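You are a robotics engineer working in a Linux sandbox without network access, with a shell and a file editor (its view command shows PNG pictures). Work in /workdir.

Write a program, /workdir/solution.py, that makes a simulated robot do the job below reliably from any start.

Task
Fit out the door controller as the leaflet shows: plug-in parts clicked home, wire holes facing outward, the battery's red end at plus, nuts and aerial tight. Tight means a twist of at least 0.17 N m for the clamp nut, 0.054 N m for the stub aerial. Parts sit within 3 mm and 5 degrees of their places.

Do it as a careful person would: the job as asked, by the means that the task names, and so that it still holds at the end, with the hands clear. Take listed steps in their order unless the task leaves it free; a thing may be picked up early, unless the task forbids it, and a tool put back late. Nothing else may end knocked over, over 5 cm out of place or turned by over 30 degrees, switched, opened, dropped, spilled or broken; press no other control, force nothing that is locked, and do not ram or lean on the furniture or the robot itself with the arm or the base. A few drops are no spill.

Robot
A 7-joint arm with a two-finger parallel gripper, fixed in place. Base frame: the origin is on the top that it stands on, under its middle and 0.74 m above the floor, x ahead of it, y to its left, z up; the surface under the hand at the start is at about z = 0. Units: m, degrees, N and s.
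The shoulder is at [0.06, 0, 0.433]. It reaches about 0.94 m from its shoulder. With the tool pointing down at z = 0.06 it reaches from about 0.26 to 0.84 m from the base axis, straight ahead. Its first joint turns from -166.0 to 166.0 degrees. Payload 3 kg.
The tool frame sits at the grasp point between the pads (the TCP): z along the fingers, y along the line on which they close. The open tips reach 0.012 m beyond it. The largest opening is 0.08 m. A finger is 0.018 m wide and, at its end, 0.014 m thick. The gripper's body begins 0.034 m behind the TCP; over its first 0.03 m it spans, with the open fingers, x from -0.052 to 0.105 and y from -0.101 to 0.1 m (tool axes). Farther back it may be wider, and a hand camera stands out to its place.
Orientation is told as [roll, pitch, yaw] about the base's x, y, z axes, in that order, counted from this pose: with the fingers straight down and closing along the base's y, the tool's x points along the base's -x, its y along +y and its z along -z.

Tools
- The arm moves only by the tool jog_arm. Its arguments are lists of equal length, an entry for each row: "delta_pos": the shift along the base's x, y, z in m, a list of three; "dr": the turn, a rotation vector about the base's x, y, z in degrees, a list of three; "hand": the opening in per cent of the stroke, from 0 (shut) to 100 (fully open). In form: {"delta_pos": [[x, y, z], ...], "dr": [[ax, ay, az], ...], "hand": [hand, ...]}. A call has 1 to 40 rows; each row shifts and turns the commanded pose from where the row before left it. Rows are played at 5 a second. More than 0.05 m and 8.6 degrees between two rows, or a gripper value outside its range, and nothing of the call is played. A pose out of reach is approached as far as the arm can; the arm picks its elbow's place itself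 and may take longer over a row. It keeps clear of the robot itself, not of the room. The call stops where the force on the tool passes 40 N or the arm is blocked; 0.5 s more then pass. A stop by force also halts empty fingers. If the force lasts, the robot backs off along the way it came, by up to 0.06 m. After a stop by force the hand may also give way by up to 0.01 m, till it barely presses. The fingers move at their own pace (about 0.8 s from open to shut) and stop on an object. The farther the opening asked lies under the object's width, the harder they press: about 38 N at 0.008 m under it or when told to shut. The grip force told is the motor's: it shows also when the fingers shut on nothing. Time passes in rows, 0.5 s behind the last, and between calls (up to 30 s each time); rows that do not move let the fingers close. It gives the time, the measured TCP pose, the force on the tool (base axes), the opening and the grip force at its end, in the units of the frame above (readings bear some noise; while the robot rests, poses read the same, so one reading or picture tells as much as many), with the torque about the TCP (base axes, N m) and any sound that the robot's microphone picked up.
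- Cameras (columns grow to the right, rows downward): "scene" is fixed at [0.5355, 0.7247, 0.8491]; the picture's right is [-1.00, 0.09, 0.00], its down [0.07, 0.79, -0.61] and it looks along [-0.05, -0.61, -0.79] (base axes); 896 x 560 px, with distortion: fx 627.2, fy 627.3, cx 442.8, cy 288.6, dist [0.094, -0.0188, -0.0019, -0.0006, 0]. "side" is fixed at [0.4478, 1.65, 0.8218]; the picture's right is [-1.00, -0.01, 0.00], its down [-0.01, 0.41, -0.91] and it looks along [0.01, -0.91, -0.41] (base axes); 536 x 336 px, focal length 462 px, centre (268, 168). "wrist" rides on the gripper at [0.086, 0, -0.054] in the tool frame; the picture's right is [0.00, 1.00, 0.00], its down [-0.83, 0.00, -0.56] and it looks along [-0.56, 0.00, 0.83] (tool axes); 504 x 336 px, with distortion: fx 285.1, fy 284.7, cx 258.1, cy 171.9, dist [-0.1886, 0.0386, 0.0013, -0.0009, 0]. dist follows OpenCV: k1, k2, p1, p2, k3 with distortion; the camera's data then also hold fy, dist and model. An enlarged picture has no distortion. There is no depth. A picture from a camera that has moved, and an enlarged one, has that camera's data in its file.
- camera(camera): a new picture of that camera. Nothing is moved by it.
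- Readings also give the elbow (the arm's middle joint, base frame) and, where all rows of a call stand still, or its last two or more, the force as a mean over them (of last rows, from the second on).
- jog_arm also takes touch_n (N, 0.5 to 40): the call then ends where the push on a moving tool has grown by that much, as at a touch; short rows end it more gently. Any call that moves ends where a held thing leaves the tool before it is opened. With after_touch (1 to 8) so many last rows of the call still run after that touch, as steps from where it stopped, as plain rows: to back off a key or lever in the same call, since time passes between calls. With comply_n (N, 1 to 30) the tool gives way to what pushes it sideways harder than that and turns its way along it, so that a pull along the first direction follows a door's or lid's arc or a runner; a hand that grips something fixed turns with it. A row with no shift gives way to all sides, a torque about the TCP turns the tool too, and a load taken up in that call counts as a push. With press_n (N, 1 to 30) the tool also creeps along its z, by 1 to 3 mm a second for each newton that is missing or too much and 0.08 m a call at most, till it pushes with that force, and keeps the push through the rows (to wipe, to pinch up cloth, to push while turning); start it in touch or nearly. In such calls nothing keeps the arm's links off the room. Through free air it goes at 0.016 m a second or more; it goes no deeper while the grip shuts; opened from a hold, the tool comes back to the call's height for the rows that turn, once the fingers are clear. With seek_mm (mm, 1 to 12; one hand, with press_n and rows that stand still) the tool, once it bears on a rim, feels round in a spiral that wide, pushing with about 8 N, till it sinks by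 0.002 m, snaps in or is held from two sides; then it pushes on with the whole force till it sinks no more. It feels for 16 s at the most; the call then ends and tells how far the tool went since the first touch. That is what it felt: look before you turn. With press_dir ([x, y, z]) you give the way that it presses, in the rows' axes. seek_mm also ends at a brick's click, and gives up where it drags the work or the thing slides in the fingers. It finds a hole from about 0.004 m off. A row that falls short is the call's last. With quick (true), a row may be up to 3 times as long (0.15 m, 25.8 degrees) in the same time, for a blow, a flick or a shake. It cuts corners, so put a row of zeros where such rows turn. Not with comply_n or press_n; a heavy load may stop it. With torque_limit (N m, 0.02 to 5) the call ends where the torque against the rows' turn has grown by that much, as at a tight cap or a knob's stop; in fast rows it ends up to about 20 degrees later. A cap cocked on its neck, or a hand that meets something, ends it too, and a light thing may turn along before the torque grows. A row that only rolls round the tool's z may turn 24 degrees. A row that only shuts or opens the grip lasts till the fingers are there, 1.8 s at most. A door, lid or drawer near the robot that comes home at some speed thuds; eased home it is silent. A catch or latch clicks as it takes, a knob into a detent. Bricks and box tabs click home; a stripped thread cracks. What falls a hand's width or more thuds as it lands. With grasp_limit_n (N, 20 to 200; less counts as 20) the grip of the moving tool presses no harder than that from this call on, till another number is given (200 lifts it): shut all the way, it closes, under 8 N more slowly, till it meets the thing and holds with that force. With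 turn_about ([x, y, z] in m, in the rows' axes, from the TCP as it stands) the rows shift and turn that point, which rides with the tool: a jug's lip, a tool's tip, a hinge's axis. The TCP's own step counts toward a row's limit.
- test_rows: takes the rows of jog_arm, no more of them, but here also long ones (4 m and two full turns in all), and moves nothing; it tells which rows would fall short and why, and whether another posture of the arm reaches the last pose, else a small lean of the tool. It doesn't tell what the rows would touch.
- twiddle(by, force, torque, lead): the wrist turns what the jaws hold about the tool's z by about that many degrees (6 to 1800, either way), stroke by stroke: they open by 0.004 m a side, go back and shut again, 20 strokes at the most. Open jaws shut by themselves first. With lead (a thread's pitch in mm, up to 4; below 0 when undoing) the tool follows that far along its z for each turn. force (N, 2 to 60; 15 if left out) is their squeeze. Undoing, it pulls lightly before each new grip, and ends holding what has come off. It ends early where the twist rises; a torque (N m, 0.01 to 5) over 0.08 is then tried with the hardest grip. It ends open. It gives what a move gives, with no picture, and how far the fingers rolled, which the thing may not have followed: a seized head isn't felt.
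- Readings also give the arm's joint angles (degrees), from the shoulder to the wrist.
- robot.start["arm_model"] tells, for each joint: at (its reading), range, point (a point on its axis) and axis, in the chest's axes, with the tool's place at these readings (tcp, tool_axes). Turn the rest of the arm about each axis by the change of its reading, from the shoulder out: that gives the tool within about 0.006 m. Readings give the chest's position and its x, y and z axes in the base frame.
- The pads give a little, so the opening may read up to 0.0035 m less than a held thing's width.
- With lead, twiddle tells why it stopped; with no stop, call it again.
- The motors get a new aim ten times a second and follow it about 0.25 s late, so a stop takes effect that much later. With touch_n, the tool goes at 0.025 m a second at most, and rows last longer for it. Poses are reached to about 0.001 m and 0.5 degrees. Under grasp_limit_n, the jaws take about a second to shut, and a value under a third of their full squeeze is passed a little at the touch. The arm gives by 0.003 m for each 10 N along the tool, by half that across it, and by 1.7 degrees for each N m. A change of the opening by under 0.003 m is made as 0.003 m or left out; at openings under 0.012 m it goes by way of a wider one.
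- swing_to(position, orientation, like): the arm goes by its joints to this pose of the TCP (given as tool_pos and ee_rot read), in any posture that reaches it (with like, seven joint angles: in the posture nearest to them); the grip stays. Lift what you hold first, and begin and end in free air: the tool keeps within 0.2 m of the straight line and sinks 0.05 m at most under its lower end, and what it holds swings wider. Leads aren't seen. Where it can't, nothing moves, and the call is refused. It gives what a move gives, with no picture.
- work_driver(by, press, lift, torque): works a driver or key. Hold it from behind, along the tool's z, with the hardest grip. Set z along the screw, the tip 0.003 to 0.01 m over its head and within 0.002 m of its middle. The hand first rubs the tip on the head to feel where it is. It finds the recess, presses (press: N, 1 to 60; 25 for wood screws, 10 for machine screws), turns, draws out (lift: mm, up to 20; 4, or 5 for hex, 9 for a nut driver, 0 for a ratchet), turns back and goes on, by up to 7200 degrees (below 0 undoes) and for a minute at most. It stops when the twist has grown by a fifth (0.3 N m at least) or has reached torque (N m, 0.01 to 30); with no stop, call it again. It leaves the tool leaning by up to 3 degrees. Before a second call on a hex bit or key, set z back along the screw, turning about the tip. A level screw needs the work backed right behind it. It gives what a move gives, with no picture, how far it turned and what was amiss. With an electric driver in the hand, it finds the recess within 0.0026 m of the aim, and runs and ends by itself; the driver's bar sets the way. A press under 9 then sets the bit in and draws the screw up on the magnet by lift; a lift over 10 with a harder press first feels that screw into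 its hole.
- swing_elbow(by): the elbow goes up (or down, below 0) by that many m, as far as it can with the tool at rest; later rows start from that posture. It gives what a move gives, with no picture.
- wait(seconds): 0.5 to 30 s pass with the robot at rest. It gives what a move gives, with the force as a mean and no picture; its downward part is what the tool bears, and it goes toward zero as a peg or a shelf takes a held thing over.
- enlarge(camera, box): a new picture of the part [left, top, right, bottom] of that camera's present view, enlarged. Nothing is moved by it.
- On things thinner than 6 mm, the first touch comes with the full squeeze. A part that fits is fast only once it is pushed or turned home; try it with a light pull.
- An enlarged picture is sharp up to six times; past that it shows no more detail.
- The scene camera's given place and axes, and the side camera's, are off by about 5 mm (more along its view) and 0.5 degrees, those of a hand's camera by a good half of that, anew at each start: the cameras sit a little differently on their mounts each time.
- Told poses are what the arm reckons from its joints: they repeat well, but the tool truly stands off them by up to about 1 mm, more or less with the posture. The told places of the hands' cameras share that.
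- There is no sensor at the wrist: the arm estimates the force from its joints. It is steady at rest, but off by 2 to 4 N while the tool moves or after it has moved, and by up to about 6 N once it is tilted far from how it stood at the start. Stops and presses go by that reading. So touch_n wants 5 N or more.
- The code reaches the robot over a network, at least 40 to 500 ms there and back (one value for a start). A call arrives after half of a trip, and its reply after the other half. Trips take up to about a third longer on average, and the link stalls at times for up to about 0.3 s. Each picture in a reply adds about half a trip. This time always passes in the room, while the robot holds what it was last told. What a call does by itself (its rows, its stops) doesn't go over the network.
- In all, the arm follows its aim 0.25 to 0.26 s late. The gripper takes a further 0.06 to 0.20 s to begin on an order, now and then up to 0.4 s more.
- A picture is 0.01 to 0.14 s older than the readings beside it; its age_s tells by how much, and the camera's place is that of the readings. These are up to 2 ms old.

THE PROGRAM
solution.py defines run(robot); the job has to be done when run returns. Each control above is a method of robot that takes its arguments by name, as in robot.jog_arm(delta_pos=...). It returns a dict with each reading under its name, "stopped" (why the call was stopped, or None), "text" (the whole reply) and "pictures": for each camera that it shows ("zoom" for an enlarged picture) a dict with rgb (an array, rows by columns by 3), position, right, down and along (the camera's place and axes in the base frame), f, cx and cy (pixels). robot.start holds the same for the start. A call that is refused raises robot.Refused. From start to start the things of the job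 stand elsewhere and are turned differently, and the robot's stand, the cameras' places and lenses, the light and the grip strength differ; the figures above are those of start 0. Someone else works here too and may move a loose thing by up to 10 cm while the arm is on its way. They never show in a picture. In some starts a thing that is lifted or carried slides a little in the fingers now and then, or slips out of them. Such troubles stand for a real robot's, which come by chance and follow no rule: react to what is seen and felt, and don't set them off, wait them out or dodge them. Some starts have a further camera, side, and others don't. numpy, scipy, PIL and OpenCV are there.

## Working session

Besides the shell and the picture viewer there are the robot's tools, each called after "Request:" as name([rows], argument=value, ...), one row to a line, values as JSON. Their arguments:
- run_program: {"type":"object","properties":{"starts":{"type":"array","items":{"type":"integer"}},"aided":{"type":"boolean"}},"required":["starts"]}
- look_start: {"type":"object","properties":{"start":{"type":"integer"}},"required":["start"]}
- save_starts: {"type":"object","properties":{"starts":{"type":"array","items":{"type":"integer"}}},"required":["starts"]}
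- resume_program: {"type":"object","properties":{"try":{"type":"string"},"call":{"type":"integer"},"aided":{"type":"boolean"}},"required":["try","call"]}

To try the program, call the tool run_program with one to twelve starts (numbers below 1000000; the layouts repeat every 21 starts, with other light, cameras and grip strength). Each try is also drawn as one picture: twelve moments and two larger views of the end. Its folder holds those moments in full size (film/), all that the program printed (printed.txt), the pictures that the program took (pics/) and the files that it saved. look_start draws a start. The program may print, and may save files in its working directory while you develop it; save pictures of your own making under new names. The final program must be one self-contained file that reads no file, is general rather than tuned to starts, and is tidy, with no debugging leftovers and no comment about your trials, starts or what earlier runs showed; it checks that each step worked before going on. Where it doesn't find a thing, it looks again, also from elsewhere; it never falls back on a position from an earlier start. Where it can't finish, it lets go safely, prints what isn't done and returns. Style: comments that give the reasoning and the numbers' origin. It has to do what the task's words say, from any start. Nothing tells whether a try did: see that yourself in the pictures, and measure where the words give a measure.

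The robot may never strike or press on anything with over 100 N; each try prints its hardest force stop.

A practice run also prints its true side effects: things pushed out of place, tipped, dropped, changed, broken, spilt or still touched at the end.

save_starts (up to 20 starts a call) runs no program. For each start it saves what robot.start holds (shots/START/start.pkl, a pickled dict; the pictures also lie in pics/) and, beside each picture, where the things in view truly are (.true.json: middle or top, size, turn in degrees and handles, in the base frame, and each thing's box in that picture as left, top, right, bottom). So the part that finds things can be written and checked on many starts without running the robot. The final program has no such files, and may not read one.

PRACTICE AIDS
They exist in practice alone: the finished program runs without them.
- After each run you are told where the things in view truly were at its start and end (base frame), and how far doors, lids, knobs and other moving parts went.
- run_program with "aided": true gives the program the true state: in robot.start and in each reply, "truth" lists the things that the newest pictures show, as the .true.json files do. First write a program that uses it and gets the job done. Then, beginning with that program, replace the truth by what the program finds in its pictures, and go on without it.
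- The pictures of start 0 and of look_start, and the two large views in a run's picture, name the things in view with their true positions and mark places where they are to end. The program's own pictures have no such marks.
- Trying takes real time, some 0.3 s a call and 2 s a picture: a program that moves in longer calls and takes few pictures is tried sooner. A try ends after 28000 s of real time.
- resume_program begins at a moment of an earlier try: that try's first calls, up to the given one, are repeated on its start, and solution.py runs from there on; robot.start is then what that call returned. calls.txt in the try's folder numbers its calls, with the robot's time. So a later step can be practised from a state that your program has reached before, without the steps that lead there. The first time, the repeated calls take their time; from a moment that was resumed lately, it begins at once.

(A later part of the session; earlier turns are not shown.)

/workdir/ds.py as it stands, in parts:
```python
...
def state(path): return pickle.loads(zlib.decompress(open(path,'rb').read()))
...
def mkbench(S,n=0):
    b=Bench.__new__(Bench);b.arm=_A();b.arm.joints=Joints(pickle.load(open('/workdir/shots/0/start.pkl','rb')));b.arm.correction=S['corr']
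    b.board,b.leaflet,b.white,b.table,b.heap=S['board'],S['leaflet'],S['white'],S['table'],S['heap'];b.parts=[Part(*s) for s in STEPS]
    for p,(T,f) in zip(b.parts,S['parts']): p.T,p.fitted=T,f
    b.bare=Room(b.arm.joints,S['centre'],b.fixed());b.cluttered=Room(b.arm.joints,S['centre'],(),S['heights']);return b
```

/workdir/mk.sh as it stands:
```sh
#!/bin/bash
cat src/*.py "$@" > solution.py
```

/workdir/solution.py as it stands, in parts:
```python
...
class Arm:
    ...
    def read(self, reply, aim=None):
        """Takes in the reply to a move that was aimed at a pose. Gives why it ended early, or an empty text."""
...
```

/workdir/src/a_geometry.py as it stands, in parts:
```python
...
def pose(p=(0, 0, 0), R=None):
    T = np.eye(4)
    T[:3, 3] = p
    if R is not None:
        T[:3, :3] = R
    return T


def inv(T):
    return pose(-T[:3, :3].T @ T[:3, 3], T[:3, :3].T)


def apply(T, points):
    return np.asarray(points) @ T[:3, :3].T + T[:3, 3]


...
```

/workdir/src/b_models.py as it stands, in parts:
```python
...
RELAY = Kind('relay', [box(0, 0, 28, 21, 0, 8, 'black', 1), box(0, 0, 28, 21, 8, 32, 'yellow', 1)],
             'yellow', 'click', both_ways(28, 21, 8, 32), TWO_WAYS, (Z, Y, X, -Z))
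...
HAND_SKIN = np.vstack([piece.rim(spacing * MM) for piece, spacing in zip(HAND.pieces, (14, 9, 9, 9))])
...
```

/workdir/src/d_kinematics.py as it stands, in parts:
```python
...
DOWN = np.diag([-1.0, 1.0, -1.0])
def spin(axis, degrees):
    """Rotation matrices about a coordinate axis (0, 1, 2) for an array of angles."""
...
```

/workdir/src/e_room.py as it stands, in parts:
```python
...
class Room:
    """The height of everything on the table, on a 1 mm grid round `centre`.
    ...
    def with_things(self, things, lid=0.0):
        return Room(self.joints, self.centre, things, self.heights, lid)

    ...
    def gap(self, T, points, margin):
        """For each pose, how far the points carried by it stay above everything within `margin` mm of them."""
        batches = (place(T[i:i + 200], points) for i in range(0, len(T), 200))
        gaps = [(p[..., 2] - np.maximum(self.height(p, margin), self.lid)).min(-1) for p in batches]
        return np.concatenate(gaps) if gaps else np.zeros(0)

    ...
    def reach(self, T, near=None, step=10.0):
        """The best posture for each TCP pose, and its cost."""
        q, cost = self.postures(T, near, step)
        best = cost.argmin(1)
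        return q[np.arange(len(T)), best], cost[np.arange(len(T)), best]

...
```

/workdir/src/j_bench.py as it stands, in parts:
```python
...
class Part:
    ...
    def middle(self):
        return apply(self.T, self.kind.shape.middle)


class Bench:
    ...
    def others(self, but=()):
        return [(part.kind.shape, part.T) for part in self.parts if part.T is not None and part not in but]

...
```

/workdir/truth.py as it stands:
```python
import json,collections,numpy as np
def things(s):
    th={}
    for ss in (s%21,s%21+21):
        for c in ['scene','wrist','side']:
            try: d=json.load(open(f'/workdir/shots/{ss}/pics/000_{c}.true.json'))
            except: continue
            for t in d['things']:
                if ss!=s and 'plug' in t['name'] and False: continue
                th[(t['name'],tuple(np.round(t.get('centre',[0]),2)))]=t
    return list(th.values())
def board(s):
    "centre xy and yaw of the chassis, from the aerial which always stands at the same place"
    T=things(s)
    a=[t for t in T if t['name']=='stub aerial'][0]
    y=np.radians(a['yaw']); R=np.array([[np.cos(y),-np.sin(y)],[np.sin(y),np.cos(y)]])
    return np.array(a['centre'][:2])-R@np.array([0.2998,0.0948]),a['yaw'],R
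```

```bash
cd /workdir && cat src/b_models.py src/i_table.py
```

```text
# ---------------------------------------------------------------- what the things look like
#
# All sizes are in mm, measured from enlarged pictures. A part's origin is the middle of its underside, z up.
# The board's frame has its origin on the table under the middle of the chassis, x along the board towards the
# battery tray and y towards the leaflet; "outward" for the wire holes is -y, and the tray's plus label is at +y.

BOARD_TOP, PLATE_TOP, PCB_TOP, BATTERY_TOP = 8.0, 12.0, 19.6, 52.0
HALF_TURN, FLIP = pose(R=turn(Z, 180)), pose(np.array([0, 0, 10]) * MM, turn(X, 180))


class Kind:
    """One sort of part: its shape, how it can be held and how it is fixed.

    grips lists the axes that the jaws may close along, each with the block that they take (size x, size y, from z,
    to z); on a round part that is a narrow strip, since a pad touches it along a line.
    same lists the turns that leave the part as it was; rests lists the directions that can point up when it lies still.
    """

    def __init__(self, name, pieces, paint, fixing, grips, same, rests):
        self.name, self.shape, self.paint, self.fixing = name, Shape(pieces), paint, fixing
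        self.grips, self.same, self.rests = grips, same, rests
        self.pale = np.ptp(COLOURS[paint]) < 0.1


def both_ways(*block):
    return [(X, block), (Y, block)]


def plug(paint, ways):
    pieces = [box(0, 0, 7.5 * ways, 16, 8.4, 24.4, paint, 1), box(0, 0, 7.5 * ways, 9, 0, 8.4, paint, 1)]
    for x in 7.5 * (np.arange(ways) - (ways - 1) / 2):
        pieces += [box(x, -8, 5.7, 0.4, 11.3, 19.5, 'black'), lathe(x, 2.1, [(2.1, 24.4), (2.1, 25.05)], 'tin', 12)]
    return Kind(f'{paint} plug', pieces, paint, 'click', both_ways(7.5 * ways, 16, 8.4, 24.4), [pose()], (Z, Y, -Y, X, -X, -Z))


def fuse(paint):
    pieces = [box(0, 0, 19, 6.1, 8, 21, paint, 1)] + [box(x, 0, 4.6, 1.4, 0, 8, 'tin', 0.3) for x in (-4.65, 4.65)]
    return Kind(f'{paint} fuse', pieces, paint, 'click', both_ways(19, 6.1, 8, 21), TWO_WAYS, (Z, Y, X, -Z))


TWO_WAYS = [pose(), HALF_TURN]
ALL_ROUND = [pose(R=turn(Z, a)) for a in range(0, 360, 15)]
RED_FUSE, PURPLE_FUSE = fuse('red'), fuse('purple')
GREY_PLUG, BLUE_PLUG, GREEN_PLUG, ORANGE_PLUG = plug('grey', 5), plug('blue', 3), plug('green', 4), plug('orange', 2)
RELAY = Kind('relay', [box(0, 0, 28, 21, 0, 8, 'black', 1), box(0, 0, 28, 21, 8, 32, 'yellow', 1)],
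             'yellow', 'click', both_ways(28, 21, 8, 32), TWO_WAYS, (Z, Y, X, -Z))
RADIO = Kind('radio module',
             [box(0, 0, 34, 12, 0, 8, 'black', 1), box(0, 0, 40, 26, 8, 9.6, 'red', 0.3), box(0, 0, 38, 25, 9.6, 18.7, 'tin', 1)],
             'tin', 'click', both_ways(40, 26, 8, 18.7), TWO_WAYS, (Z, -Z, Y, X))
CARD = Kind('speech card',
            [box(0, 0, 44, 1.6, 0, 31.6, 'navy', 0.55)] + [box(x, 0, 16.2, 5.2, 12.4, 26.8, 'black', 0.7) for x in (-10.4, 10.4)],
            'navy', 'click', [(Y, (37, 5.2, 12.4, 26.8)), (X, (44, 1.6, 15, 30))], TWO_WAYS, (Z, Y))
BATTERY = Kind('battery',
               [box(0, 0, 43, 97, 0, 46, 'black', 1), box(0, 0, 43, 97, 46, BATTERY_TOP, 'black', 1),
                box(0, 36, 34, 20, 52, 52.2, 'red'), box(0, -36, 34, 20, 52, 52.2, 'grey')]
               + [box(0, y, 6, 10, 52, 55, 'tin', 0.5) for y in (-36, 36)],
               'black', 'lay', [(X, (43, 97, 0, BATTERY_TOP))], [pose()], (Z, X, -X))
CLAMP = Kind('battery clamp',
             [box(0, 0, 90, 20, 0, 10, 'white')] + [lathe(x, 0, [(3.75, -0.05), (3.75, 10.05)], 'black', 16) for x in (-35, 35)],
             'white', 'lay', [(Y, (90, 20, 0, 10))], TWO_WAYS + [FLIP, FLIP @ HALF_TURN], (Z, Y))
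NUT = Kind('clamp nut', [lathe(0, 0, [(11.6, 5), (11.6, 15.5)], 'brass', 24), lathe(0, 0, [(7, 0), (7, 5)], 'brass', 24),
                         lathe(0, 0, [(3.2, -0.05), (3.2, 0)], 'black', 16)],
           'brass', 'screw', [(X, (23.2, 6, 5, 15.5))], ALL_ROUND, (Z, Y, -Z))
AERIAL = Kind('stub aerial',
              [lathe(0, 0, [(7, 0), (7, 10)], 'brass', 24), lathe(0, 0, [(7, 10), (7, 30), (4.6, 37)], 'black', 24),
               lathe(0, 0, [(4.6, 37), (4.6, 61.4), (3, 65)], 'black', 24)],
              'black', 'screw', [(X, (9.2, 6, 37, 62))], ALL_ROUND, (Z, Y))

# The leaflet's steps in their order: the part, where its origin ends up, and how far above that it first meets its seat.
STEPS = [(RED_FUSE, (18, -8, PCB_TOP), 7.7), (PURPLE_FUSE, (-20, -8, PCB_TOP), 7.7),
         (GREY_PLUG, (13.25, -56, PCB_TOP), 7.8), (BLUE_PLUG, (-35.75, -56, PCB_TOP), 7.8),
         (GREEN_PLUG, (-81, -56, PCB_TOP), 7.8), (ORANGE_PLUG, (-122.5, -56, PCB_TOP), 7.8),
         (RELAY, (-114, -8, PCB_TOP), 6.6), (RELAY, (-68, -8, PCB_TOP), 6.6),
         (RADIO, (-43, 50, PCB_TOP), 7.8), (CARD, (-105, 50, PCB_TOP), 7.7),
         (BATTERY, (90, 0, PLATE_TOP), 14.0), (CLAMP, (90, 0, PLATE_TOP + BATTERY_TOP), 20.0),
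         (NUT, (55, 0, 74.0), 10.0), (NUT, (125, 0, 74.0), 10.0), (AERIAL, (17, 52, 25.7), 7.3)]


def chassis_pieces():
    pieces = [box(0, 0, 280, 160, BOARD_TOP, PLATE_TOP, 'steel'), box(-48, 0, 176, 146, 18, PCB_TOP, 'pcb')]
    pieces += [box(0, y, 280, 2, PLATE_TOP, 18, 'steel') for y in (-79, 79)]
    # The print on the circuit board: chips with their white outlines, fixing holes, and the fuses' colour marks.
    for x, y, side in ((-90, 22, 13), (-30, 19, 9), (-55, -34, 7), (0, -32, 7)):
        pieces += [box(x, y, side + 2.3, side + 2.3, PCB_TOP, 19.65, 'white'), box(x, y, side, side, PCB_TOP, 19.7, 'black')]
    for x, y in itertools.product((-132, 36), (-69, 69)):
        pieces += [lathe(x, y, [(r, PCB_TOP), (r, z)], paint, 16) for r, z, paint in ((2.8, 19.65, 'brass'), (1.75, 19.7, 'black'))]
    pieces += [box(x, -17, 16.2, 4.2, PCB_TOP, 19.65, paint) for x, paint in ((-20, 'purple'), (18, 'red'))]
    pieces += [box(90, y, 30, 16, PLATE_TOP, 12.3, paint) for y, paint in ((64, 'red'), (-64, 'black'))]
    # Each socket is 0.3 mm wider on every side than what goes into it.
    for x, y, size_x, size_y, wall, top, paint in (
            (-122.5, -56, 15.6, 9.6, 2.2, 27.4, 'orange'), (-81, -56, 30.6, 9.6, 2.2, 27.4, 'green'),
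            (-35.75, -56, 23.1, 9.6, 2.2, 27.4, 'blue'), (13.25, -56, 38.1, 9.6, 2.2, 27.4, 'grey'),
            (-114, -8, 28.6, 21.6, 2.2, 26.2, 'black'), (-68, -8, 28.6, 21.6, 2.2, 26.2, 'black'),
            (-20, -8, 15.1, 2.3, 3.1, 27.3, 'black'), (18, -8, 15.1, 2.3, 3.1, 27.3, 'black'),
            (-105, 50, 44.6, 2.2, 3.2, 27.3, 'white'), (-43, 50, 34.6, 12.6, 2.2, 27.4, 'black')):
        pieces += pocket(x, y, size_x, size_y, wall, PCB_TOP, top, 1.0, paint)
    pieces += pocket(90, 0, 44.4, 98.4, 3, PLATE_TOP, 26, 2.0, 'black')
    pieces += [lathe(x, 0, [(3, PLATE_TOP), (3, 82.5), (1.7, 84)], 'steel') for x in (55, 125)]
    return pieces + [lathe(17, 52, [(5.6, PCB_TOP), (5.6, 25.7)], 'brass', 6), lathe(17, 52, [(2.9, 25.7), (2.9, 31.5), (1.7, 33)], 'brass')]


# The nests on the kit board: what belongs in each, its place, its inner size and the height of its rim.
NESTS = [(RELAY, -345, 95, 29.2, 22.2, 13.3), (RELAY, -270, 95, 29.2, 22.2, 13.3), (BLUE_PLUG, -345, 5, 23.7, 10.2, 13.3),
         (ORANGE_PLUG, -260, 5, 16.2, 10.2, 13.3), (GREEN_PLUG, -345, -55, 31.2, 10.2, 13.3),
         (GREY_PLUG, -260, -55, 38.7, 10.2, 13.3), (RADIO, 200, 100, 35.2, 13.2, 13.3), (PURPLE_FUSE, -195, 5, 15.0, 2.2, 15.3),
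         (RED_FUSE, -195, -55, 15.0, 2.2, 15.3), (CARD, -190, 95, 44.6, 2.2, 15.3)]


def board_pieces():
    """The kit board with its label, its empty nests and the stops at the chassis' corners."""
    pieces = [box(0, 20, 800, 270, 0, BOARD_TOP, 'board'), box(-347, -103.5, 96, 14, BOARD_TOP, 8.05, 'dark')]
    for _, x, y, size_x, size_y, top in NESTS:
        pieces += pocket(x, y, size_x, size_y, 3.2, BOARD_TOP, top, 0.3, 'dark')
    for sx, sy in itertools.product((-1, 1), repeat=2):
        pieces += [box(sx * 145, sy * 74, 8, 30, BOARD_TOP, 18, 'dark', 1), box(sx * 134, sy * 85, 30, 8, BOARD_TOP, 18, 'dark', 1)]
    return pieces


CHASSIS = Shape(chassis_pieces(), 3 * MM)
BOARD = Shape(board_pieces(), 3 * MM)
# A sheet that leans back on its foot; the origin is the middle of its lower edge.
LEAFLET = Shape([Piece(np.array([(x, y, z) for x in (-210, 210) for y, z in ((0, 0), (150, 265), (193, 0))], float), 'board')], 6 * MM)
# The slab that carries the arm, and the post on it (base frame).
PEDESTAL = Shape([box(-26, 43, 347, 348, 70, 102, 'black'), lathe(-145, 160, [(45, 102), (45, 1200)], 'black', 8)], 20 * MM)

# The hand in the tool's frame. Camera axes are columns: right, down, along.
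CAMERA = pose((0.086, 0, -0.054), np.array([[0, 1, 0], [-0.8264, 0, -0.5631], [-0.5631, 0, 0.8264]]).T)
HAND = Shape([Piece(np.array([(sx * x, sy * 102, z) for x, z in ((17, -34), (22, -64), (32, -100), (32, -126))
                              for sx in (-1, 1) for sy in (-1, 1)], float), 'white'),
              box(-41, 0, 22, 32, -80, -44, 'black'),
              Piece(11.8 * CORNERS @ CAMERA[:3, :3].T + [91.3, 0, -64.3], 'black'),
              Piece(np.vstack([5 * CORNERS + [85, 0, -68], 5 * CORNERS + [25, 0, -100]]), 'black')], 20 * MM)
# The finger on the +y side, its pad at y = 0.
FINGER = Shape([Piece(np.array([(s * x, y, z) for s in (-1, 1) for x, y, z in (
    (9, 0, 12), (9, 14, 12), (9, 0, -7), (10.5, 27, -26), (10.5, 27, -36), (10.5, 8, -36))], float), 'black')], 20 * MM)
HAND_SKIN = np.vstack([piece.rim(spacing * MM) for piece, spacing in zip(HAND.pieces, (14, 9, 9, 9))])
HAND_OUTLINE = np.vstack([HAND.pieces[0].rim(0.09), HAND.pieces[1].corners[::2], HAND.pieces[2].corners])
FINGER_SKIN = FINGER.pieces[0].rim(4 * MM)


def fingers(opening, points):
    """Points of one finger, set on both fingers at this opening."""
    points = points + Y * opening / 2
    return np.vstack([points, points * [1, -1, 1]])


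# ---------------------------------------------------------------- the table from above

CELL = 3 * MM
# The cells of the plan in the board's frame, at about half the height of a part that lies on the table.
CELLS = np.stack([*np.meshgrid(np.arange(-220, 220) * CELL, np.arange(-160, 140) * CELL), np.full((300, 440), 0.012)], -1)


def disc(diameter):
    return cv2.getStructuringElement(cv2.MORPH_ELLIPSE, (int(diameter / CELL) | 1,) * 2)


def sight(view, grid, room):
    """How well a view shows each cell: best from straight above, not at all behind the fingers or something tall."""
    coarse = room.in_sight(view.eye, grid[2::4, 2::4]).astype(np.uint8)
    free = cv2.resize(cv2.erode(coarse, None), grid.shape[1::-1], interpolation=cv2.INTER_NEAREST)
    return (unit(view.eye - grid)[..., 2] ** 4 * free * sample(view, uncovered(view), grid) * view.shows(grid, 4)).astype(np.float32)


def table_and_clutter(views, white, board, room):
    """The cells of the table top, and the height of loose cloth and other big coloured things on each cell."""
    grid = apply(board, CELLS * [1, 1, 0])
    weight, mat, plain = np.full(grid.shape[:2], 1e-9), 0, 0
    for view in views:
        share = sight(view, grid, room)
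        shade = shades(sample(view, cv2.GaussianBlur(view.rgb, (0, 0), 1.5), grid) / white)
        green = (misfit(shade, 'mat') < 2.5) & (shade[..., 2] > 0.06)
        weight, mat, plain = weight + share, mat + share * green, plain + share * (green | (np.hypot(shade[..., 1], shade[..., 2]) < 0.16))
    mat = cv2.morphologyEx((mat > 0.5 * weight).astype(np.uint8), cv2.MORPH_OPEN, disc(0.03))
    table = cv2.fillConvexPoly(np.zeros_like(mat), cv2.convexHull(cv2.findNonZero(mat)), 1)
    # No part is wide enough to hold a disc of 45 mm; the circuit board is green but known.
    coloured = (plain < 0.15 * weight) & (weight > 1e-6) & (room.height(grid, 8) < 0.015)
    heap = cv2.morphologyEx(cv2.morphologyEx(coloured.astype(np.uint8), cv2.MORPH_CLOSE, disc(0.01)), cv2.MORPH_OPEN, disc(0.045))
    # A heap of cloth is taken to rise twice as fast as it runs in from its rim, to 0.16 m at most.
    return cv2.erode(table, disc(0.02)) > 0, np.minimum(2 * CELL * cv2.distanceTransform(heap, cv2.DIST_L2, 5), 0.16)


def strange_edges(view, things):
    """An image that marks the edges which none of the known things explains."""
    scale = view.f / view.eye[2] * MM
    known = 1 - uncovered(view)
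    for shape, T in things:
        if shape is BOARD:
            # The second piece is the label, whose print is no news.
            cv2.fillConvexPoly(known, outline(view, apply(T, shape.pieces[1].corners)), 1, shift=4)
            for piece in shape.pieces:
                for a, b in view.project(apply(T, piece.edges)).clip(-9000, 9000).astype(int).tolist():
                    cv2.line(known, a, b, 1)
        else:
            cv2.fillConvexPoly(known, outline(view, apply(T, shape.corners)), 1, shift=4)
    u, v = view.edges[0].round().astype(int).T
    image = np.zeros(known.shape, np.float32)
    image[v, u] = view.edges[2] * scale * (cv2.dilate(known, np.ones((2 * int(2.5 * scale) + 1,) * 2, np.uint8))[v, u] == 0)
    return cv2.GaussianBlur(image, (0, 0), 1.5 * scale)


class Glance:
    """What a view shows on the cells of the plan, set against the things that never move."""

    def __init__(self, view, white, board, things, room):
        grid = apply(board, CELLS)
        grid[..., 2] = np.maximum(grid[..., 2], np.minimum(room.height(grid), 0.03))
        share = sight(view, grid, room)
        self.view, self.cells = view, np.nonzero(share)
        self.pixels = tuple(view.project(grid[self.cells]).round().astype(np.int16).T[::-1])
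        shade, ground = backdrop(view, white, things, 2.5 * MM * view.f / view.eye[2])
        self.share, self.shade, self.ground = share[self.cells], shade[self.pixels], ground[self.pixels]
        # The folds of coloured cloth are edges too, but of no part.
        self.edges = strange_edges(view, things)[self.pixels] * (np.abs(self.shade[:, 1]) < 0.16)


def trace(kind, glances, others, likely):
    """A plan of how much each cell looks like a part of this kind, leaving out the other parts that are known.

    likely weighs the cells by whether a part can lie there at all.
    """
    total, weight = np.zeros(CELLS.shape[:2]), np.full(CELLS.shape[:2], 0.02)
    for glance in glances:
        view = glance.view
        covered = np.zeros(view.rgb.shape[:2], np.uint8)
        for shape, T in others:
            cv2.fillConvexPoly(covered, outline(view, apply(T, shape.middle + (shape.corners - shape.middle) * (1 + 0.009 / shape.size))), 1, shift=4)
        # Grey, white and black parts hardly stand out from the board and its shadows, so their edges have to count too.
        found = np.maximum(likeness(glance.shade, glance.ground, kind.paint), 0) + 4 * kind.pale * glance.edges
        total[glance.cells] += glance.share * found * (1 - covered[glance.pixels])
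        weight[glance.cells] += glance.share
    # A spot of the part's size counts, a wide patch such as a cloth does not.
    size, mean = 0.4 * kind.shape.radius / CELL, likely * total / weight
    return cv2.GaussianBlur(mean, (0, 0), size) - cv2.GaussianBlur(mean, (0, 0), 2.5 * size)


def find_leaflet(views, board):
    """The leaflet stands behind the board, facing it; its outline in the views tells just where."""
    flat = np.diag(np.array([0.03, 0.03, 1e-4, 1e-3, 1e-3, 0.07]) ** -2.0)
    fits = []
    for x in (-0.04, 0, 0.04):
        guess = board @ pose((x, 0.19, 0))
        T = refine(LEAFLET, guess, views, (12, 12, 9, 9, 6, 6, 4, 4, 3, 3, 2, 2), (guess, flat))[0]
        fits.append((sum(agreement(LEAFLET, T, view, 2.0)[1] for view in views), x, T))
    return max(fits)[2]
```

```bash
cd /workdir && ls runs/014_start15 | grep -v "^d[0-9]" | head -30; ls runs/014_start15 | grep -i "study_relay" | head -20; python3 - <<'E'
from ds import *
S=state('runs/014_start15/stock.pkz');b=mkbench(S)
print('board',b.board[:3,3],np.degrees(np.arctan2(b.board[1,0],b.board[0,0])))
print('leaflet',b.leaflet[:3,3],np.degrees(np.arctan2(b.leaflet[1,0],b.leaflet[0,0])))
for p in b.parts: print(p.kind.name, None if p.T is None else (p.middle.round(3), apply(inv(b.leaflet),p.middle).round(3), p.T[2,:3].round(2)))
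E
ls shots/15/pics shots/36/pics
```

```text
cal.pkl
calls.txt
film
film.png
out.txt
pics
printed.txt
solution.py
state00.pkz
state01.pkz
state02.pkz
state03.pkz
state04.pkz
state05.pkz
state06.pkz
state07.pkz
state08.pkz
state09.pkz
state10.pkz
state11.pkz
state12.pkz
state13.pkz
state14.pkz
stock.pkz
texts.txt
truth.txt
d005_study_relay.jpg
d005_study_relay.pkl
d006_study_relay.jpg
d006_study_relay.pkl
d007_study_relay.jpg
d007_study_relay.pkl
d140_study_relay.jpg
d140_study_relay.pkl
d141_study_relay.jpg
d141_study_relay.pkl
d142_study_relay.jpg
d142_study_relay.pkl
d143_study_relay.jpg
d143_study_relay.pkl
d144_study_relay.jpg
d144_study_relay.pkl
d145_study_relay.jpg
d145_study_relay.pkl
d146_study_relay.jpg
d146_study_relay.pkl
board [ 0.40061961 -0.28463373 -0.0006503 ] 179.94555290084102
leaflet [ 3.73535079e-01 -4.92777101e-01 -2.26515127e-04] -179.92913943353292
red fuse (array([ 0.669, -0.117,  0.002]), array([-0.296, -0.376,  0.004]), array([ 0.  ,  1.  , -0.03]))
purple fuse (array([ 0.777, -0.235,  0.01 ]), array([-0.404, -0.257,  0.011]), array([-0.  ,  1.  , -0.01]))
grey plug (array([ 0.715, -0.188,  0.015]), array([-0.342, -0.304,  0.016]), array([ 0.  ,  1.  , -0.01]))
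blue plug (array([ 0.731, -0.307,  0.016]), array([-0.357, -0.185,  0.017]), array([ 0.  ,  0.99, -0.12]))
green plug (array([ 0.827, -0.286,  0.008]), array([-0.454, -0.206,  0.009]), array([-0.,  1., -0.]))
orange plug (array([ 0.657, -0.331,  0.015]), array([-0.284, -0.161,  0.016]), array([ 1.  , -0.01, -0.  ]))
relay (array([ 0.626, -0.571,  0.009]), array([-0.252,  0.078,  0.009]), array([-0.01,  1.  ,  0.01]))
relay (array([ 0.821, -0.17 ,  0.013]), array([-0.448, -0.323,  0.015]), array([0.  , 0.96, 0.26]))
radio module (array([ 0.321, -0.423,  0.017]), array([ 0.053, -0.07 ,  0.018]), array([ 0., -0.,  1.]))
speech card (array([ 0.591, -0.38 ,  0.023]), array([-0.217, -0.113,  0.023]), array([ 0.02, -0.09,  1.  ]))
battery (array([ 0.196, -0.255,  0.035]), array([ 0.177, -0.238,  0.036]), array([-0.,  0.,  1.]))
battery clamp (array([ 0.089, -0.475,  0.009]), array([ 0.284, -0.019,  0.009]), array([0.09, 0.02, 1.  ]))
clamp nut (array([ 0.08 , -0.261,  0.016]), array([ 0.293, -0.232,  0.017]), array([0., 0., 1.]))
clamp nut (array([ 0.101, -0.316,  0.014]), array([ 0.272, -0.177,  0.015]), array([-0.,  0.,  1.]))
stub aerial (array([ 0.1 , -0.38,  0.04]), array([ 0.273, -0.113,  0.041]), array([ 0., -0.,  1.]))
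shots/15/pics:
000_scene.json
000_scene.png
000_scene.true.json
000_side.json
000_side.png
000_side.true.json
000_wrist.json
000_wrist.png
000_wrist.true.json

shots/36/pics:
000_scene.json
000_scene.png
000_scene.true.json
000_side.json
000_side.png
000_side.true.json
000_wrist.json
000_wrist.png
000_wrist.true.json
```

```bash
cd /workdir && python3 - <<'E'
import cv2,numpy as np
a=cv2.imread('shots/15/pics/000_scene.png');print(a.shape)
b=cv2.imread('runs/014_start15/d006_study_relay.jpg');c=cv2.imread('runs/014_start15/d005_study_relay.jpg');print(b.shape,c.shape)
w=max(a.shape[1],b.shape[1],c.shape[1])
pad=lambda im:np.pad(im,((0,0),(0,w-im.shape[1]),(0,0)))
cv2.imwrite('v/m1.png',np.vstack([pad(a),pad(c),pad(b)]))
E
grep -h '"name"' -A12 shots/15/pics/000_scene.true.json | tr -d ' \n' | sed 's/"name"/\n/g' | grep -i "leaf\|cloth\|relay" | cut -c1-300
```

```text
(560, 896, 3)
(332, 664, 3) (332, 664, 3)
:"lockrelay","centre":[0.82,-0.17,0.014],"size":[0.028,0.021,0.032],"yaw":-26.0,"tilt":75,"foot_top_z":[0.0,0.028],"box":[358,477,388,511]},{
:"lockrelay","centre":[0.625,-0.571,0.011],"size":[0.028,0.021,0.032],"yaw":87.0,"tilt":90,"foot_top_z":[0.0,0.021],"box":[220,287,247,311]},{
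```

View /workdir/v/m1.png

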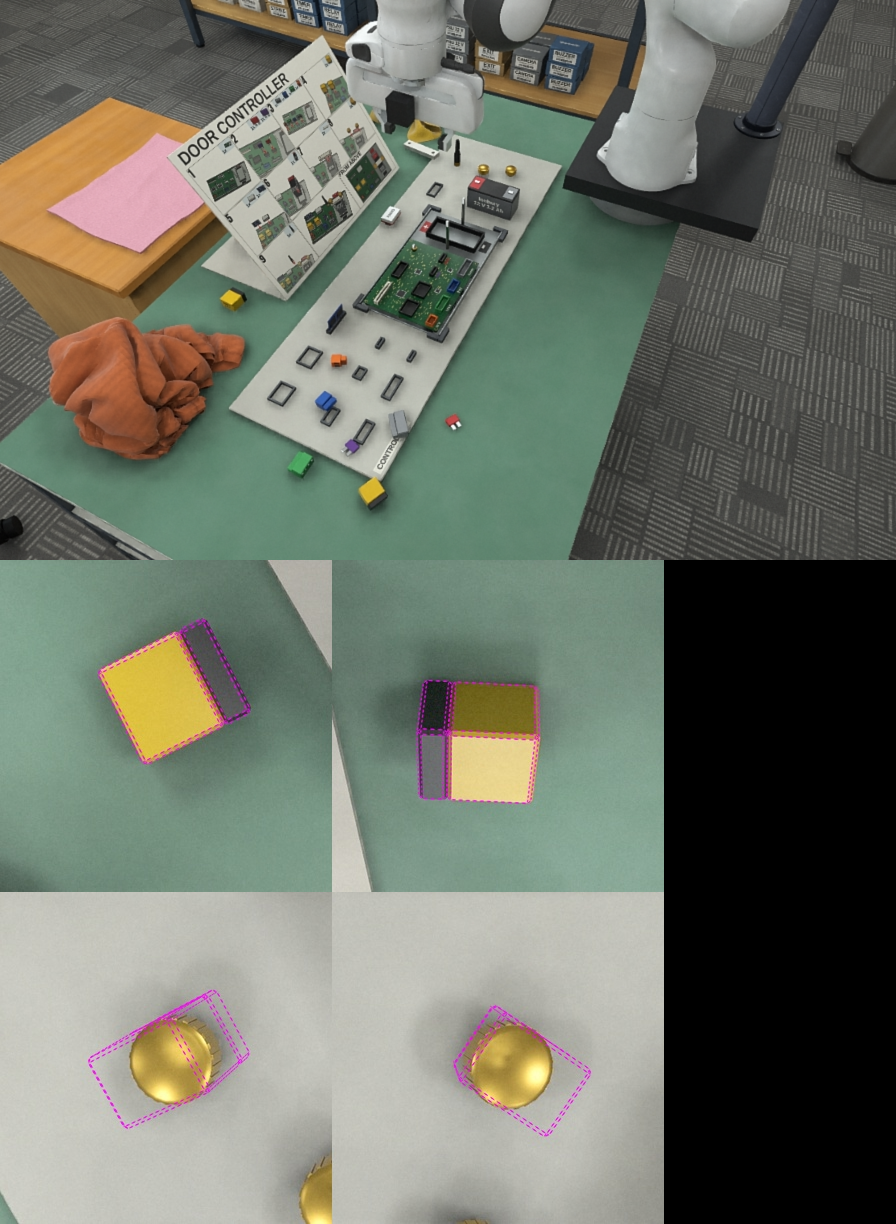

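```bash
cd /workdir && cat src/d_kinematics.py && cat > t36.py <<'E'
from ds import *
S=state('runs/014_start15/stock.pkz');b=mkbench(S)
part=[p for p in b.parts if p.kind is RELAY and p.middle[1]<-.5][0]
rooms={'all':b.room([part]),'nocloth':b.bare.with_things(b.others([part])),'empty':Room(b.arm.joints,S['centre'])}
print(np.linalg.norm(part.middle[:2]-[.06,0]), np.degrees(np.arctan2(part.middle[1],part.middle[0]-.06)))
for name,room in rooms.items():
  print(name)
  for lean in (-30,-20,-10,0,10,20,30,40,50):
    line=f'{lean:4d} '
    for roll in (-20,-10,0,10,20):
        Rs=np.array([spin(2,yaw)@spin(1,lean)@spin(0,roll)@DOWN for yaw in range(0,360,15)])
        best=np.zeros(len(Rs),int)
        for off in itertools.product((-.012,0,.012),(0,),(-.012,)):
            T=np.tile(pose(),(len(Rs),1,1));T[:,:3,:3]=Rs;T[:,:3,3]=part.middle+Rs@np.array(off)
            free=room.gap(T,HAND_SKIN,3)>.002;ok=np.isfinite(room.reach(T)[1])
            best=np.maximum(best,free*1+ok*2)
        line+=''.join('.ha#'[k] for k in best)+' | '
    print(line)
E
OMP_NUM_THREADS=1 python3 t36.py
```

```text
# ---------------------------------------------------------------- the arm's joints

# Link lengths of the arm (a Franka Panda), as the joint axes in robot.start["arm_model"] give them.
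UPPER_ARM, FOREARM, ELBOW_OFFSET, WRIST_OFFSET, WRIST_TO_TCP = 0.316, 0.384, 0.0825, 0.088, 0.207
BALL = 0.06
DOWN = np.diag([-1.0, 1.0, -1.0])


def spin(axis, degrees):
    """Rotation matrices about a coordinate axis (0, 1, 2) for an array of angles."""
    c, s = np.cos(np.radians(degrees)), np.sin(np.radians(degrees))
    R = np.zeros(np.shape(degrees) + (3, 3))
    i, j = (axis + 1) % 3, (axis + 2) % 3
    R[..., axis, axis], R[..., i, i], R[..., j, j], R[..., j, i], R[..., i, j] = 1, c, c, s, -s
    return R


class Joints:
    """Forward and inverse kinematics for arrays of postures (degrees, as the robot tells them)."""

    def __init__(self, start):
        model = start['arm_model']
        self.low, self.high = np.array(model['range'], float).T
        self.shoulder = np.add(start['chest position'], model['point'][1])

    def chain(self, q):
        """The TCP pose, and the centres of balls that cover the arm from the elbow (first five) to the flange."""
        q = np.moveaxis(np.asarray(q, float), -1, 0)
        upper = spin(2, q[0]) @ spin(1, q[1]) @ spin(2, q[2])
        elbow = self.shoulder + upper @ [ELBOW_OFFSET, 0, UPPER_ARM]
        lower = upper @ spin(1, q[3])
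        wrist = elbow + lower @ [-ELBOW_OFFSET, 0, FOREARM]
        fore = lower @ spin(2, q[4])
        last = fore @ spin(1, q[5])
        T = np.zeros(q.shape[1:] + (4, 4))
        T[..., :3, :3] = last @ spin(2, q[6])
        T[..., :3, 3] = wrist + last @ [-WRIST_OFFSET, 0, WRIST_TO_TCP]
        T[..., 3, 3] = 1
        balls = [elbow + lower @ d for d in ([0, 0.05, 0], [0, -0.05, 0], [-ELBOW_OFFSET, 0, 0.09], [-ELBOW_OFFSET, 0, 0.17])]
        balls += [wrist + fore @ d for d in ([0, 0.05, -0.11], [0, 0.07, 0], [0, 0, 0])]
        balls += [T[..., :3, 3] - d * T[..., :3, 2] for d in (0.235, 0.17)]
        return T, np.stack(balls, -2)

    def self_gap(self, q, T, balls):
        """How far wrist and hand stay from the robot's own column and shoulder, and the hand from the forearm."""
        hand = place(T, HAND_OUTLINE)
        points = np.concatenate([hand, balls[..., 4:, :]], -2) - self.shoulder
        radius = np.r_[np.zeros(len(HAND_OUTLINE)), np.full(balls.shape[-2] - 4, BALL)]
        # The column is 0.06 m in radius and widens to its foot; the shoulder sticks out 0.13 m to both sides.
        column = np.linalg.norm(points - Z * points[..., 2:].clip(-0.4, 0), axis=-1) - np.interp(points[..., 2], [-0.31, -0.18], [0.085, 0.062])
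        axis = spin(2, q[..., 0])[..., None, :, 1]
        centre = axis * (points * axis).sum(-1, keepdims=True).clip(-0.07, 0.07) + Z * points[..., 2:].clip(-0.04, 0)
        shoulder = np.linalg.norm(points - centre, axis=-1) - BALL
        forearm = np.linalg.norm(hand[..., None, :] - balls[..., None, 2:6, :], axis=-1) - BALL
        return np.minimum((np.minimum(column, shoulder) - radius).min(-1), forearm.min((-1, -2)))

    def legs(self, q0, q1):
        """Postures that cut the even run of the joints from q0 to q1 into pieces which swing_to takes directly."""
        share = np.linspace(0, 1, 17)[:, None]
        p = self.chain(q0 + share * (q1 - q0))[0][:, :3, 3]
        # It allows the tool 0.2 m off the straight line, and 0.05 m under its lower end.
        off_line = np.linalg.norm(p - p[0] - share * (p[-1] - p[0]), axis=1).max()
        if off_line < 0.14 and p[:, 2].min() > min(p[0, 2], p[-1, 2]) - 0.03 and np.abs(q1 - q0).max() < 130:
            return [q1]
        return self.legs(q0, (q0 + q1) / 2) + self.legs((q0 + q1) / 2, q1)

    def strain(self, q):
        """A cost that is low for natural postures, and high near a joint's end or a stretched elbow (27 degrees)."""
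        spare = np.minimum(q - np.maximum(self.low, [-999, -999, -999, 27, -999, -999, -999]), self.high - q)
        # An elbow out to the side or far back sweeps through room that the camera has not seen.
        astray = (np.sin(np.radians(q[..., 1])) * np.sin(np.radians(q[..., 2]))) ** 2 + (np.minimum(q[..., 1] + 35, 0) / 45) ** 2
        return (np.maximum(1 - spare / 18, 0) ** 2 + np.maximum(1 - spare / 5, 0)).sum(-1) + 0.5 * astray + 0.05 * (q[..., 2] / 90) ** 2 + 0.05 * (q[..., 4] / 90) ** 2

    def postures(self, T, step=10.0):
        """For n TCP poses, the postures (n, m, 7) that reach them, the last joint sampled; NaN where none does."""
        q7 = np.arange(self.low[6] + 4, self.high[6], step)
        last = T[:, None, :3, :3] @ spin(2, -q7)
        to_wrist = T[:, None, :3, 3] - last @ [-WRIST_OFFSET, 0, WRIST_TO_TCP] - self.shoulder
        a, b = np.hypot(UPPER_ARM, ELBOW_OFFSET), np.hypot(FOREARM, ELBOW_OFFSET)
        with np.errstate(invalid='ignore', divide='ignore'):
            # The elbow's angle follows from the distance between shoulder and wrist centre.
            q4 = (np.arccos(((to_wrist ** 2).sum(-1) - a * a - b * b) / (2 * a * b))
                  + np.arctan2(ELBOW_OFFSET, UPPER_ARM) + np.arctan2(ELBOW_OFFSET, FOREARM))
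            # That same line, in the forearm's axes and in those of the last link, gives joints 5 and 6.
            u = ELBOW_OFFSET * (np.cos(q4) - 1) - UPPER_ARM * np.sin(q4)
            w = ELBOW_OFFSET * np.sin(q4) + UPPER_ARM * np.cos(q4) + FOREARM
            seen = np.einsum('nmij,nmi->nmj', last, to_wrist)
            q5 = np.arcsin(-seen[..., 1] / u)
            q5 = np.concatenate([q5, np.where(q5 > 0, np.pi, -np.pi) - q5], 1)
            q4, u, w, seen, last = (np.concatenate([v, v], 1) for v in (q4, u, w, seen, last))
            q6 = np.arctan2(u * np.cos(q5), w) - np.arctan2(seen[..., 0], seen[..., 2])
            q4, q5, q6 = np.degrees([q4, q5, (q6 + np.pi / 2) % (2 * np.pi) - np.pi / 2])
            upper = last @ spin(1, -q6) @ spin(2, -q5) @ spin(1, -q4)
            q1, q2, q3 = np.degrees([np.arctan2(upper[..., 1, 2], upper[..., 0, 2]), np.arccos(upper[..., 2, 2]),
                                     np.arctan2(upper[..., 2, 1], -upper[..., 2, 0])])
            q = np.stack([q1, q2, q3, q4, q5, q6, np.broadcast_to(np.tile(q7, 2), q1.shape)], -1)
            # The shoulder reaches the same pose bent the other way.
            other = q * [1, -1, 1, 1, 1, 1, 1] - 180 * np.sign(q) * [1, 0, 1, 0, 0, 0, 0]
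            q = np.concatenate([q, other], 1)
            q[~((q > self.low) & (q < self.high)).all(-1)] = np.nan
        return q
0.803536221994935 -45.24569901943197
all
 -30 ...........h.......aaaa. | ...........h......aaaa.. | .................aaaa... | ...............haaaa.... | ...............aaaa..... | 
 -20 ...........h........aaa. | ...........h.......aa... | ...........h...h.aa..... | ...............aaa...... | ..........h...aaa....... | 
 -10 ...........hh........aaa | ...........h............ | ...........h............ | ........................ | ..............aa........ | 
   0 a............h.........a | ..............h......... | ........................ | ........................ | ...........aa........... | 
  10 aaaa...................h | ........................ | ........................ | ........................ | .........aaa............ | 
  20 ..aaa.................hh | ...aaa.................. | .....aa................. | .......aa............... | ...h....aaa............. | 
  30 ..aaaaa...............hh | ....aaaa................ | .....aaaa............... | ..hh..aaaa.............. | .h.h...aaaa............. | 
  40 ...aaaa................h | h...aaaa................ | hhhh.aaaa..............h | hhhh..aaaa.............. | hhhh...aaaa............. | 
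  50 ...aaaaa................ | h...aaaaa............... | .....aaaa............... | .h....aaaa.............. | .......aaaa............. | 
nocloth
 -30 ...........hhhhhh..aaaa. | ...........hhhhhh.aaaa.. | ..........hhhhhh.aaaa... | ..........hhhhhhaaaa.... | ..........hhhhhaaaa..... | 
 -20 ...........hhhhhh...aaa. | ...........hhhhh...aa... | ...........hhhhh.aa..... | ..........hhhhhaaa...... | ..........hhhh#aa....... | 
 -10 ...........hhhhh.....aaa | ...........hhhhh........ | ...........hhhh......... | ...........hhhh......... | ..........hhhhaa........ | 
   0 a............hh........a | ..............h......... | ........................ | ........................ | ...........aa........... | 
  10 aaaa..................hh | ........................ | ........................ | ........................ | .........aaa............ | 
  20 ..aaa.................hh | ...aaa.................. | .....aa................. | ....h..aa............... | ...hh...aaa............. | 
  30 ..aaaaa..............hhh | ....aaaa..............h. | ...h.aaaa............... | ..hhh.aaaa.............. | .hhhhh.aaaa............. | 
  40 h..aaaa..............hhh | hhhhaaaa..............hh | hhhhhaaaa.............hh | hhhhh.aaaa.............h | hhhhhh.aaaa............. | 
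  50 hhhaaaaa.............hhh | hhhhaaaaa............hhh | hhhhhaaaa.............hh | hhhhh.aaaa.............h | hhhhhh.aaaa............. | 
empty
 -30 #####hhhhhhhhhhhhhh##### | ###hhhhhhhhhhhhhhh###### | ##hhhhhhhhhhhhhhh####### | #hhhhhhhhhhhhhhh######## | hhhhhhhhhhhhhhh########a | 
 -20 #####hhhhhhhhhhhhhhh#### | ####hhhhhhhhhhhhhhh##### | ##hhhhhhhhhhhhhhh####### | hhhhhhhhhhhhhhh######### | hhhhhhhhhhhhhh#########h | 
 -10 #######hhhhhhhhhhhhhh### | ####hhhhhhhhhhhhhhhh#### | #hhhhhhhhhhhhhhhhh###### | hhhhhhhhhhhhhhh########h | hhhhhhhhhhhhh#########hh | 
   0 ########hhhhhhhhhhhhhhh# | #######hhhhhhhhhhhhhhhhh | hhhhhhhhhhhhhhhhhhhhhhhh | hhhhhhhhhhhhh######hhhhh | hhhhhhhhhhh#########hhhh | 
  10 ##########hhhhhhhhhhhhhh | hhh########hhhhhhhhhhhhh | hhhhhh######hhhhhhhhhhhh | hhhhhhhh########hhhhhhhh | hhhhhhhhh##########hhhhh | 
  20 hh#########hhhhhhhhhhhhh | hhh#########hhhhhhhhhhhh | hhhhh#########hhhhhhhhhh | hhhhhhh#########hhhhhhhh | hhhhhhhh#########hhhhhhh | 
  30 hh##########hhhhhhhhhhhh | hhhh#########hhhhhhhhhhh | hhhhh#########hhhhhhhhhh | hhhhhh#########hhhhhhhhh | hhhhhhh##########hhhhhhh | 
  40 hhh#########hhhhhhhhhhhh | hhhh#########hhhhhhhhhhh | hhhhh#########hhhhhhhhhh | hhhhhh#########hhhhhhhhh | hhhhhhh#########hhhhhhhh | 
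  50 hhh#########hhhhhhhhhhhh | hhhh#########hhhhhhhhhhh | hhhhh#########hhhhhhhhhh | hhhhhh#########hhhhhhhhh | hhhhhhh#########hhhhhhhh | 
```

```bash
cd /workdir && ./mk.sh dbg.py && python3 -c "import ast;ast.parse(open('solution.py').read())"; free -m
```

```text
               total        used        free      shared  buff/cache   available
Mem:            3984         416        3354          13         506        3568
Swap:              0           0           0
```

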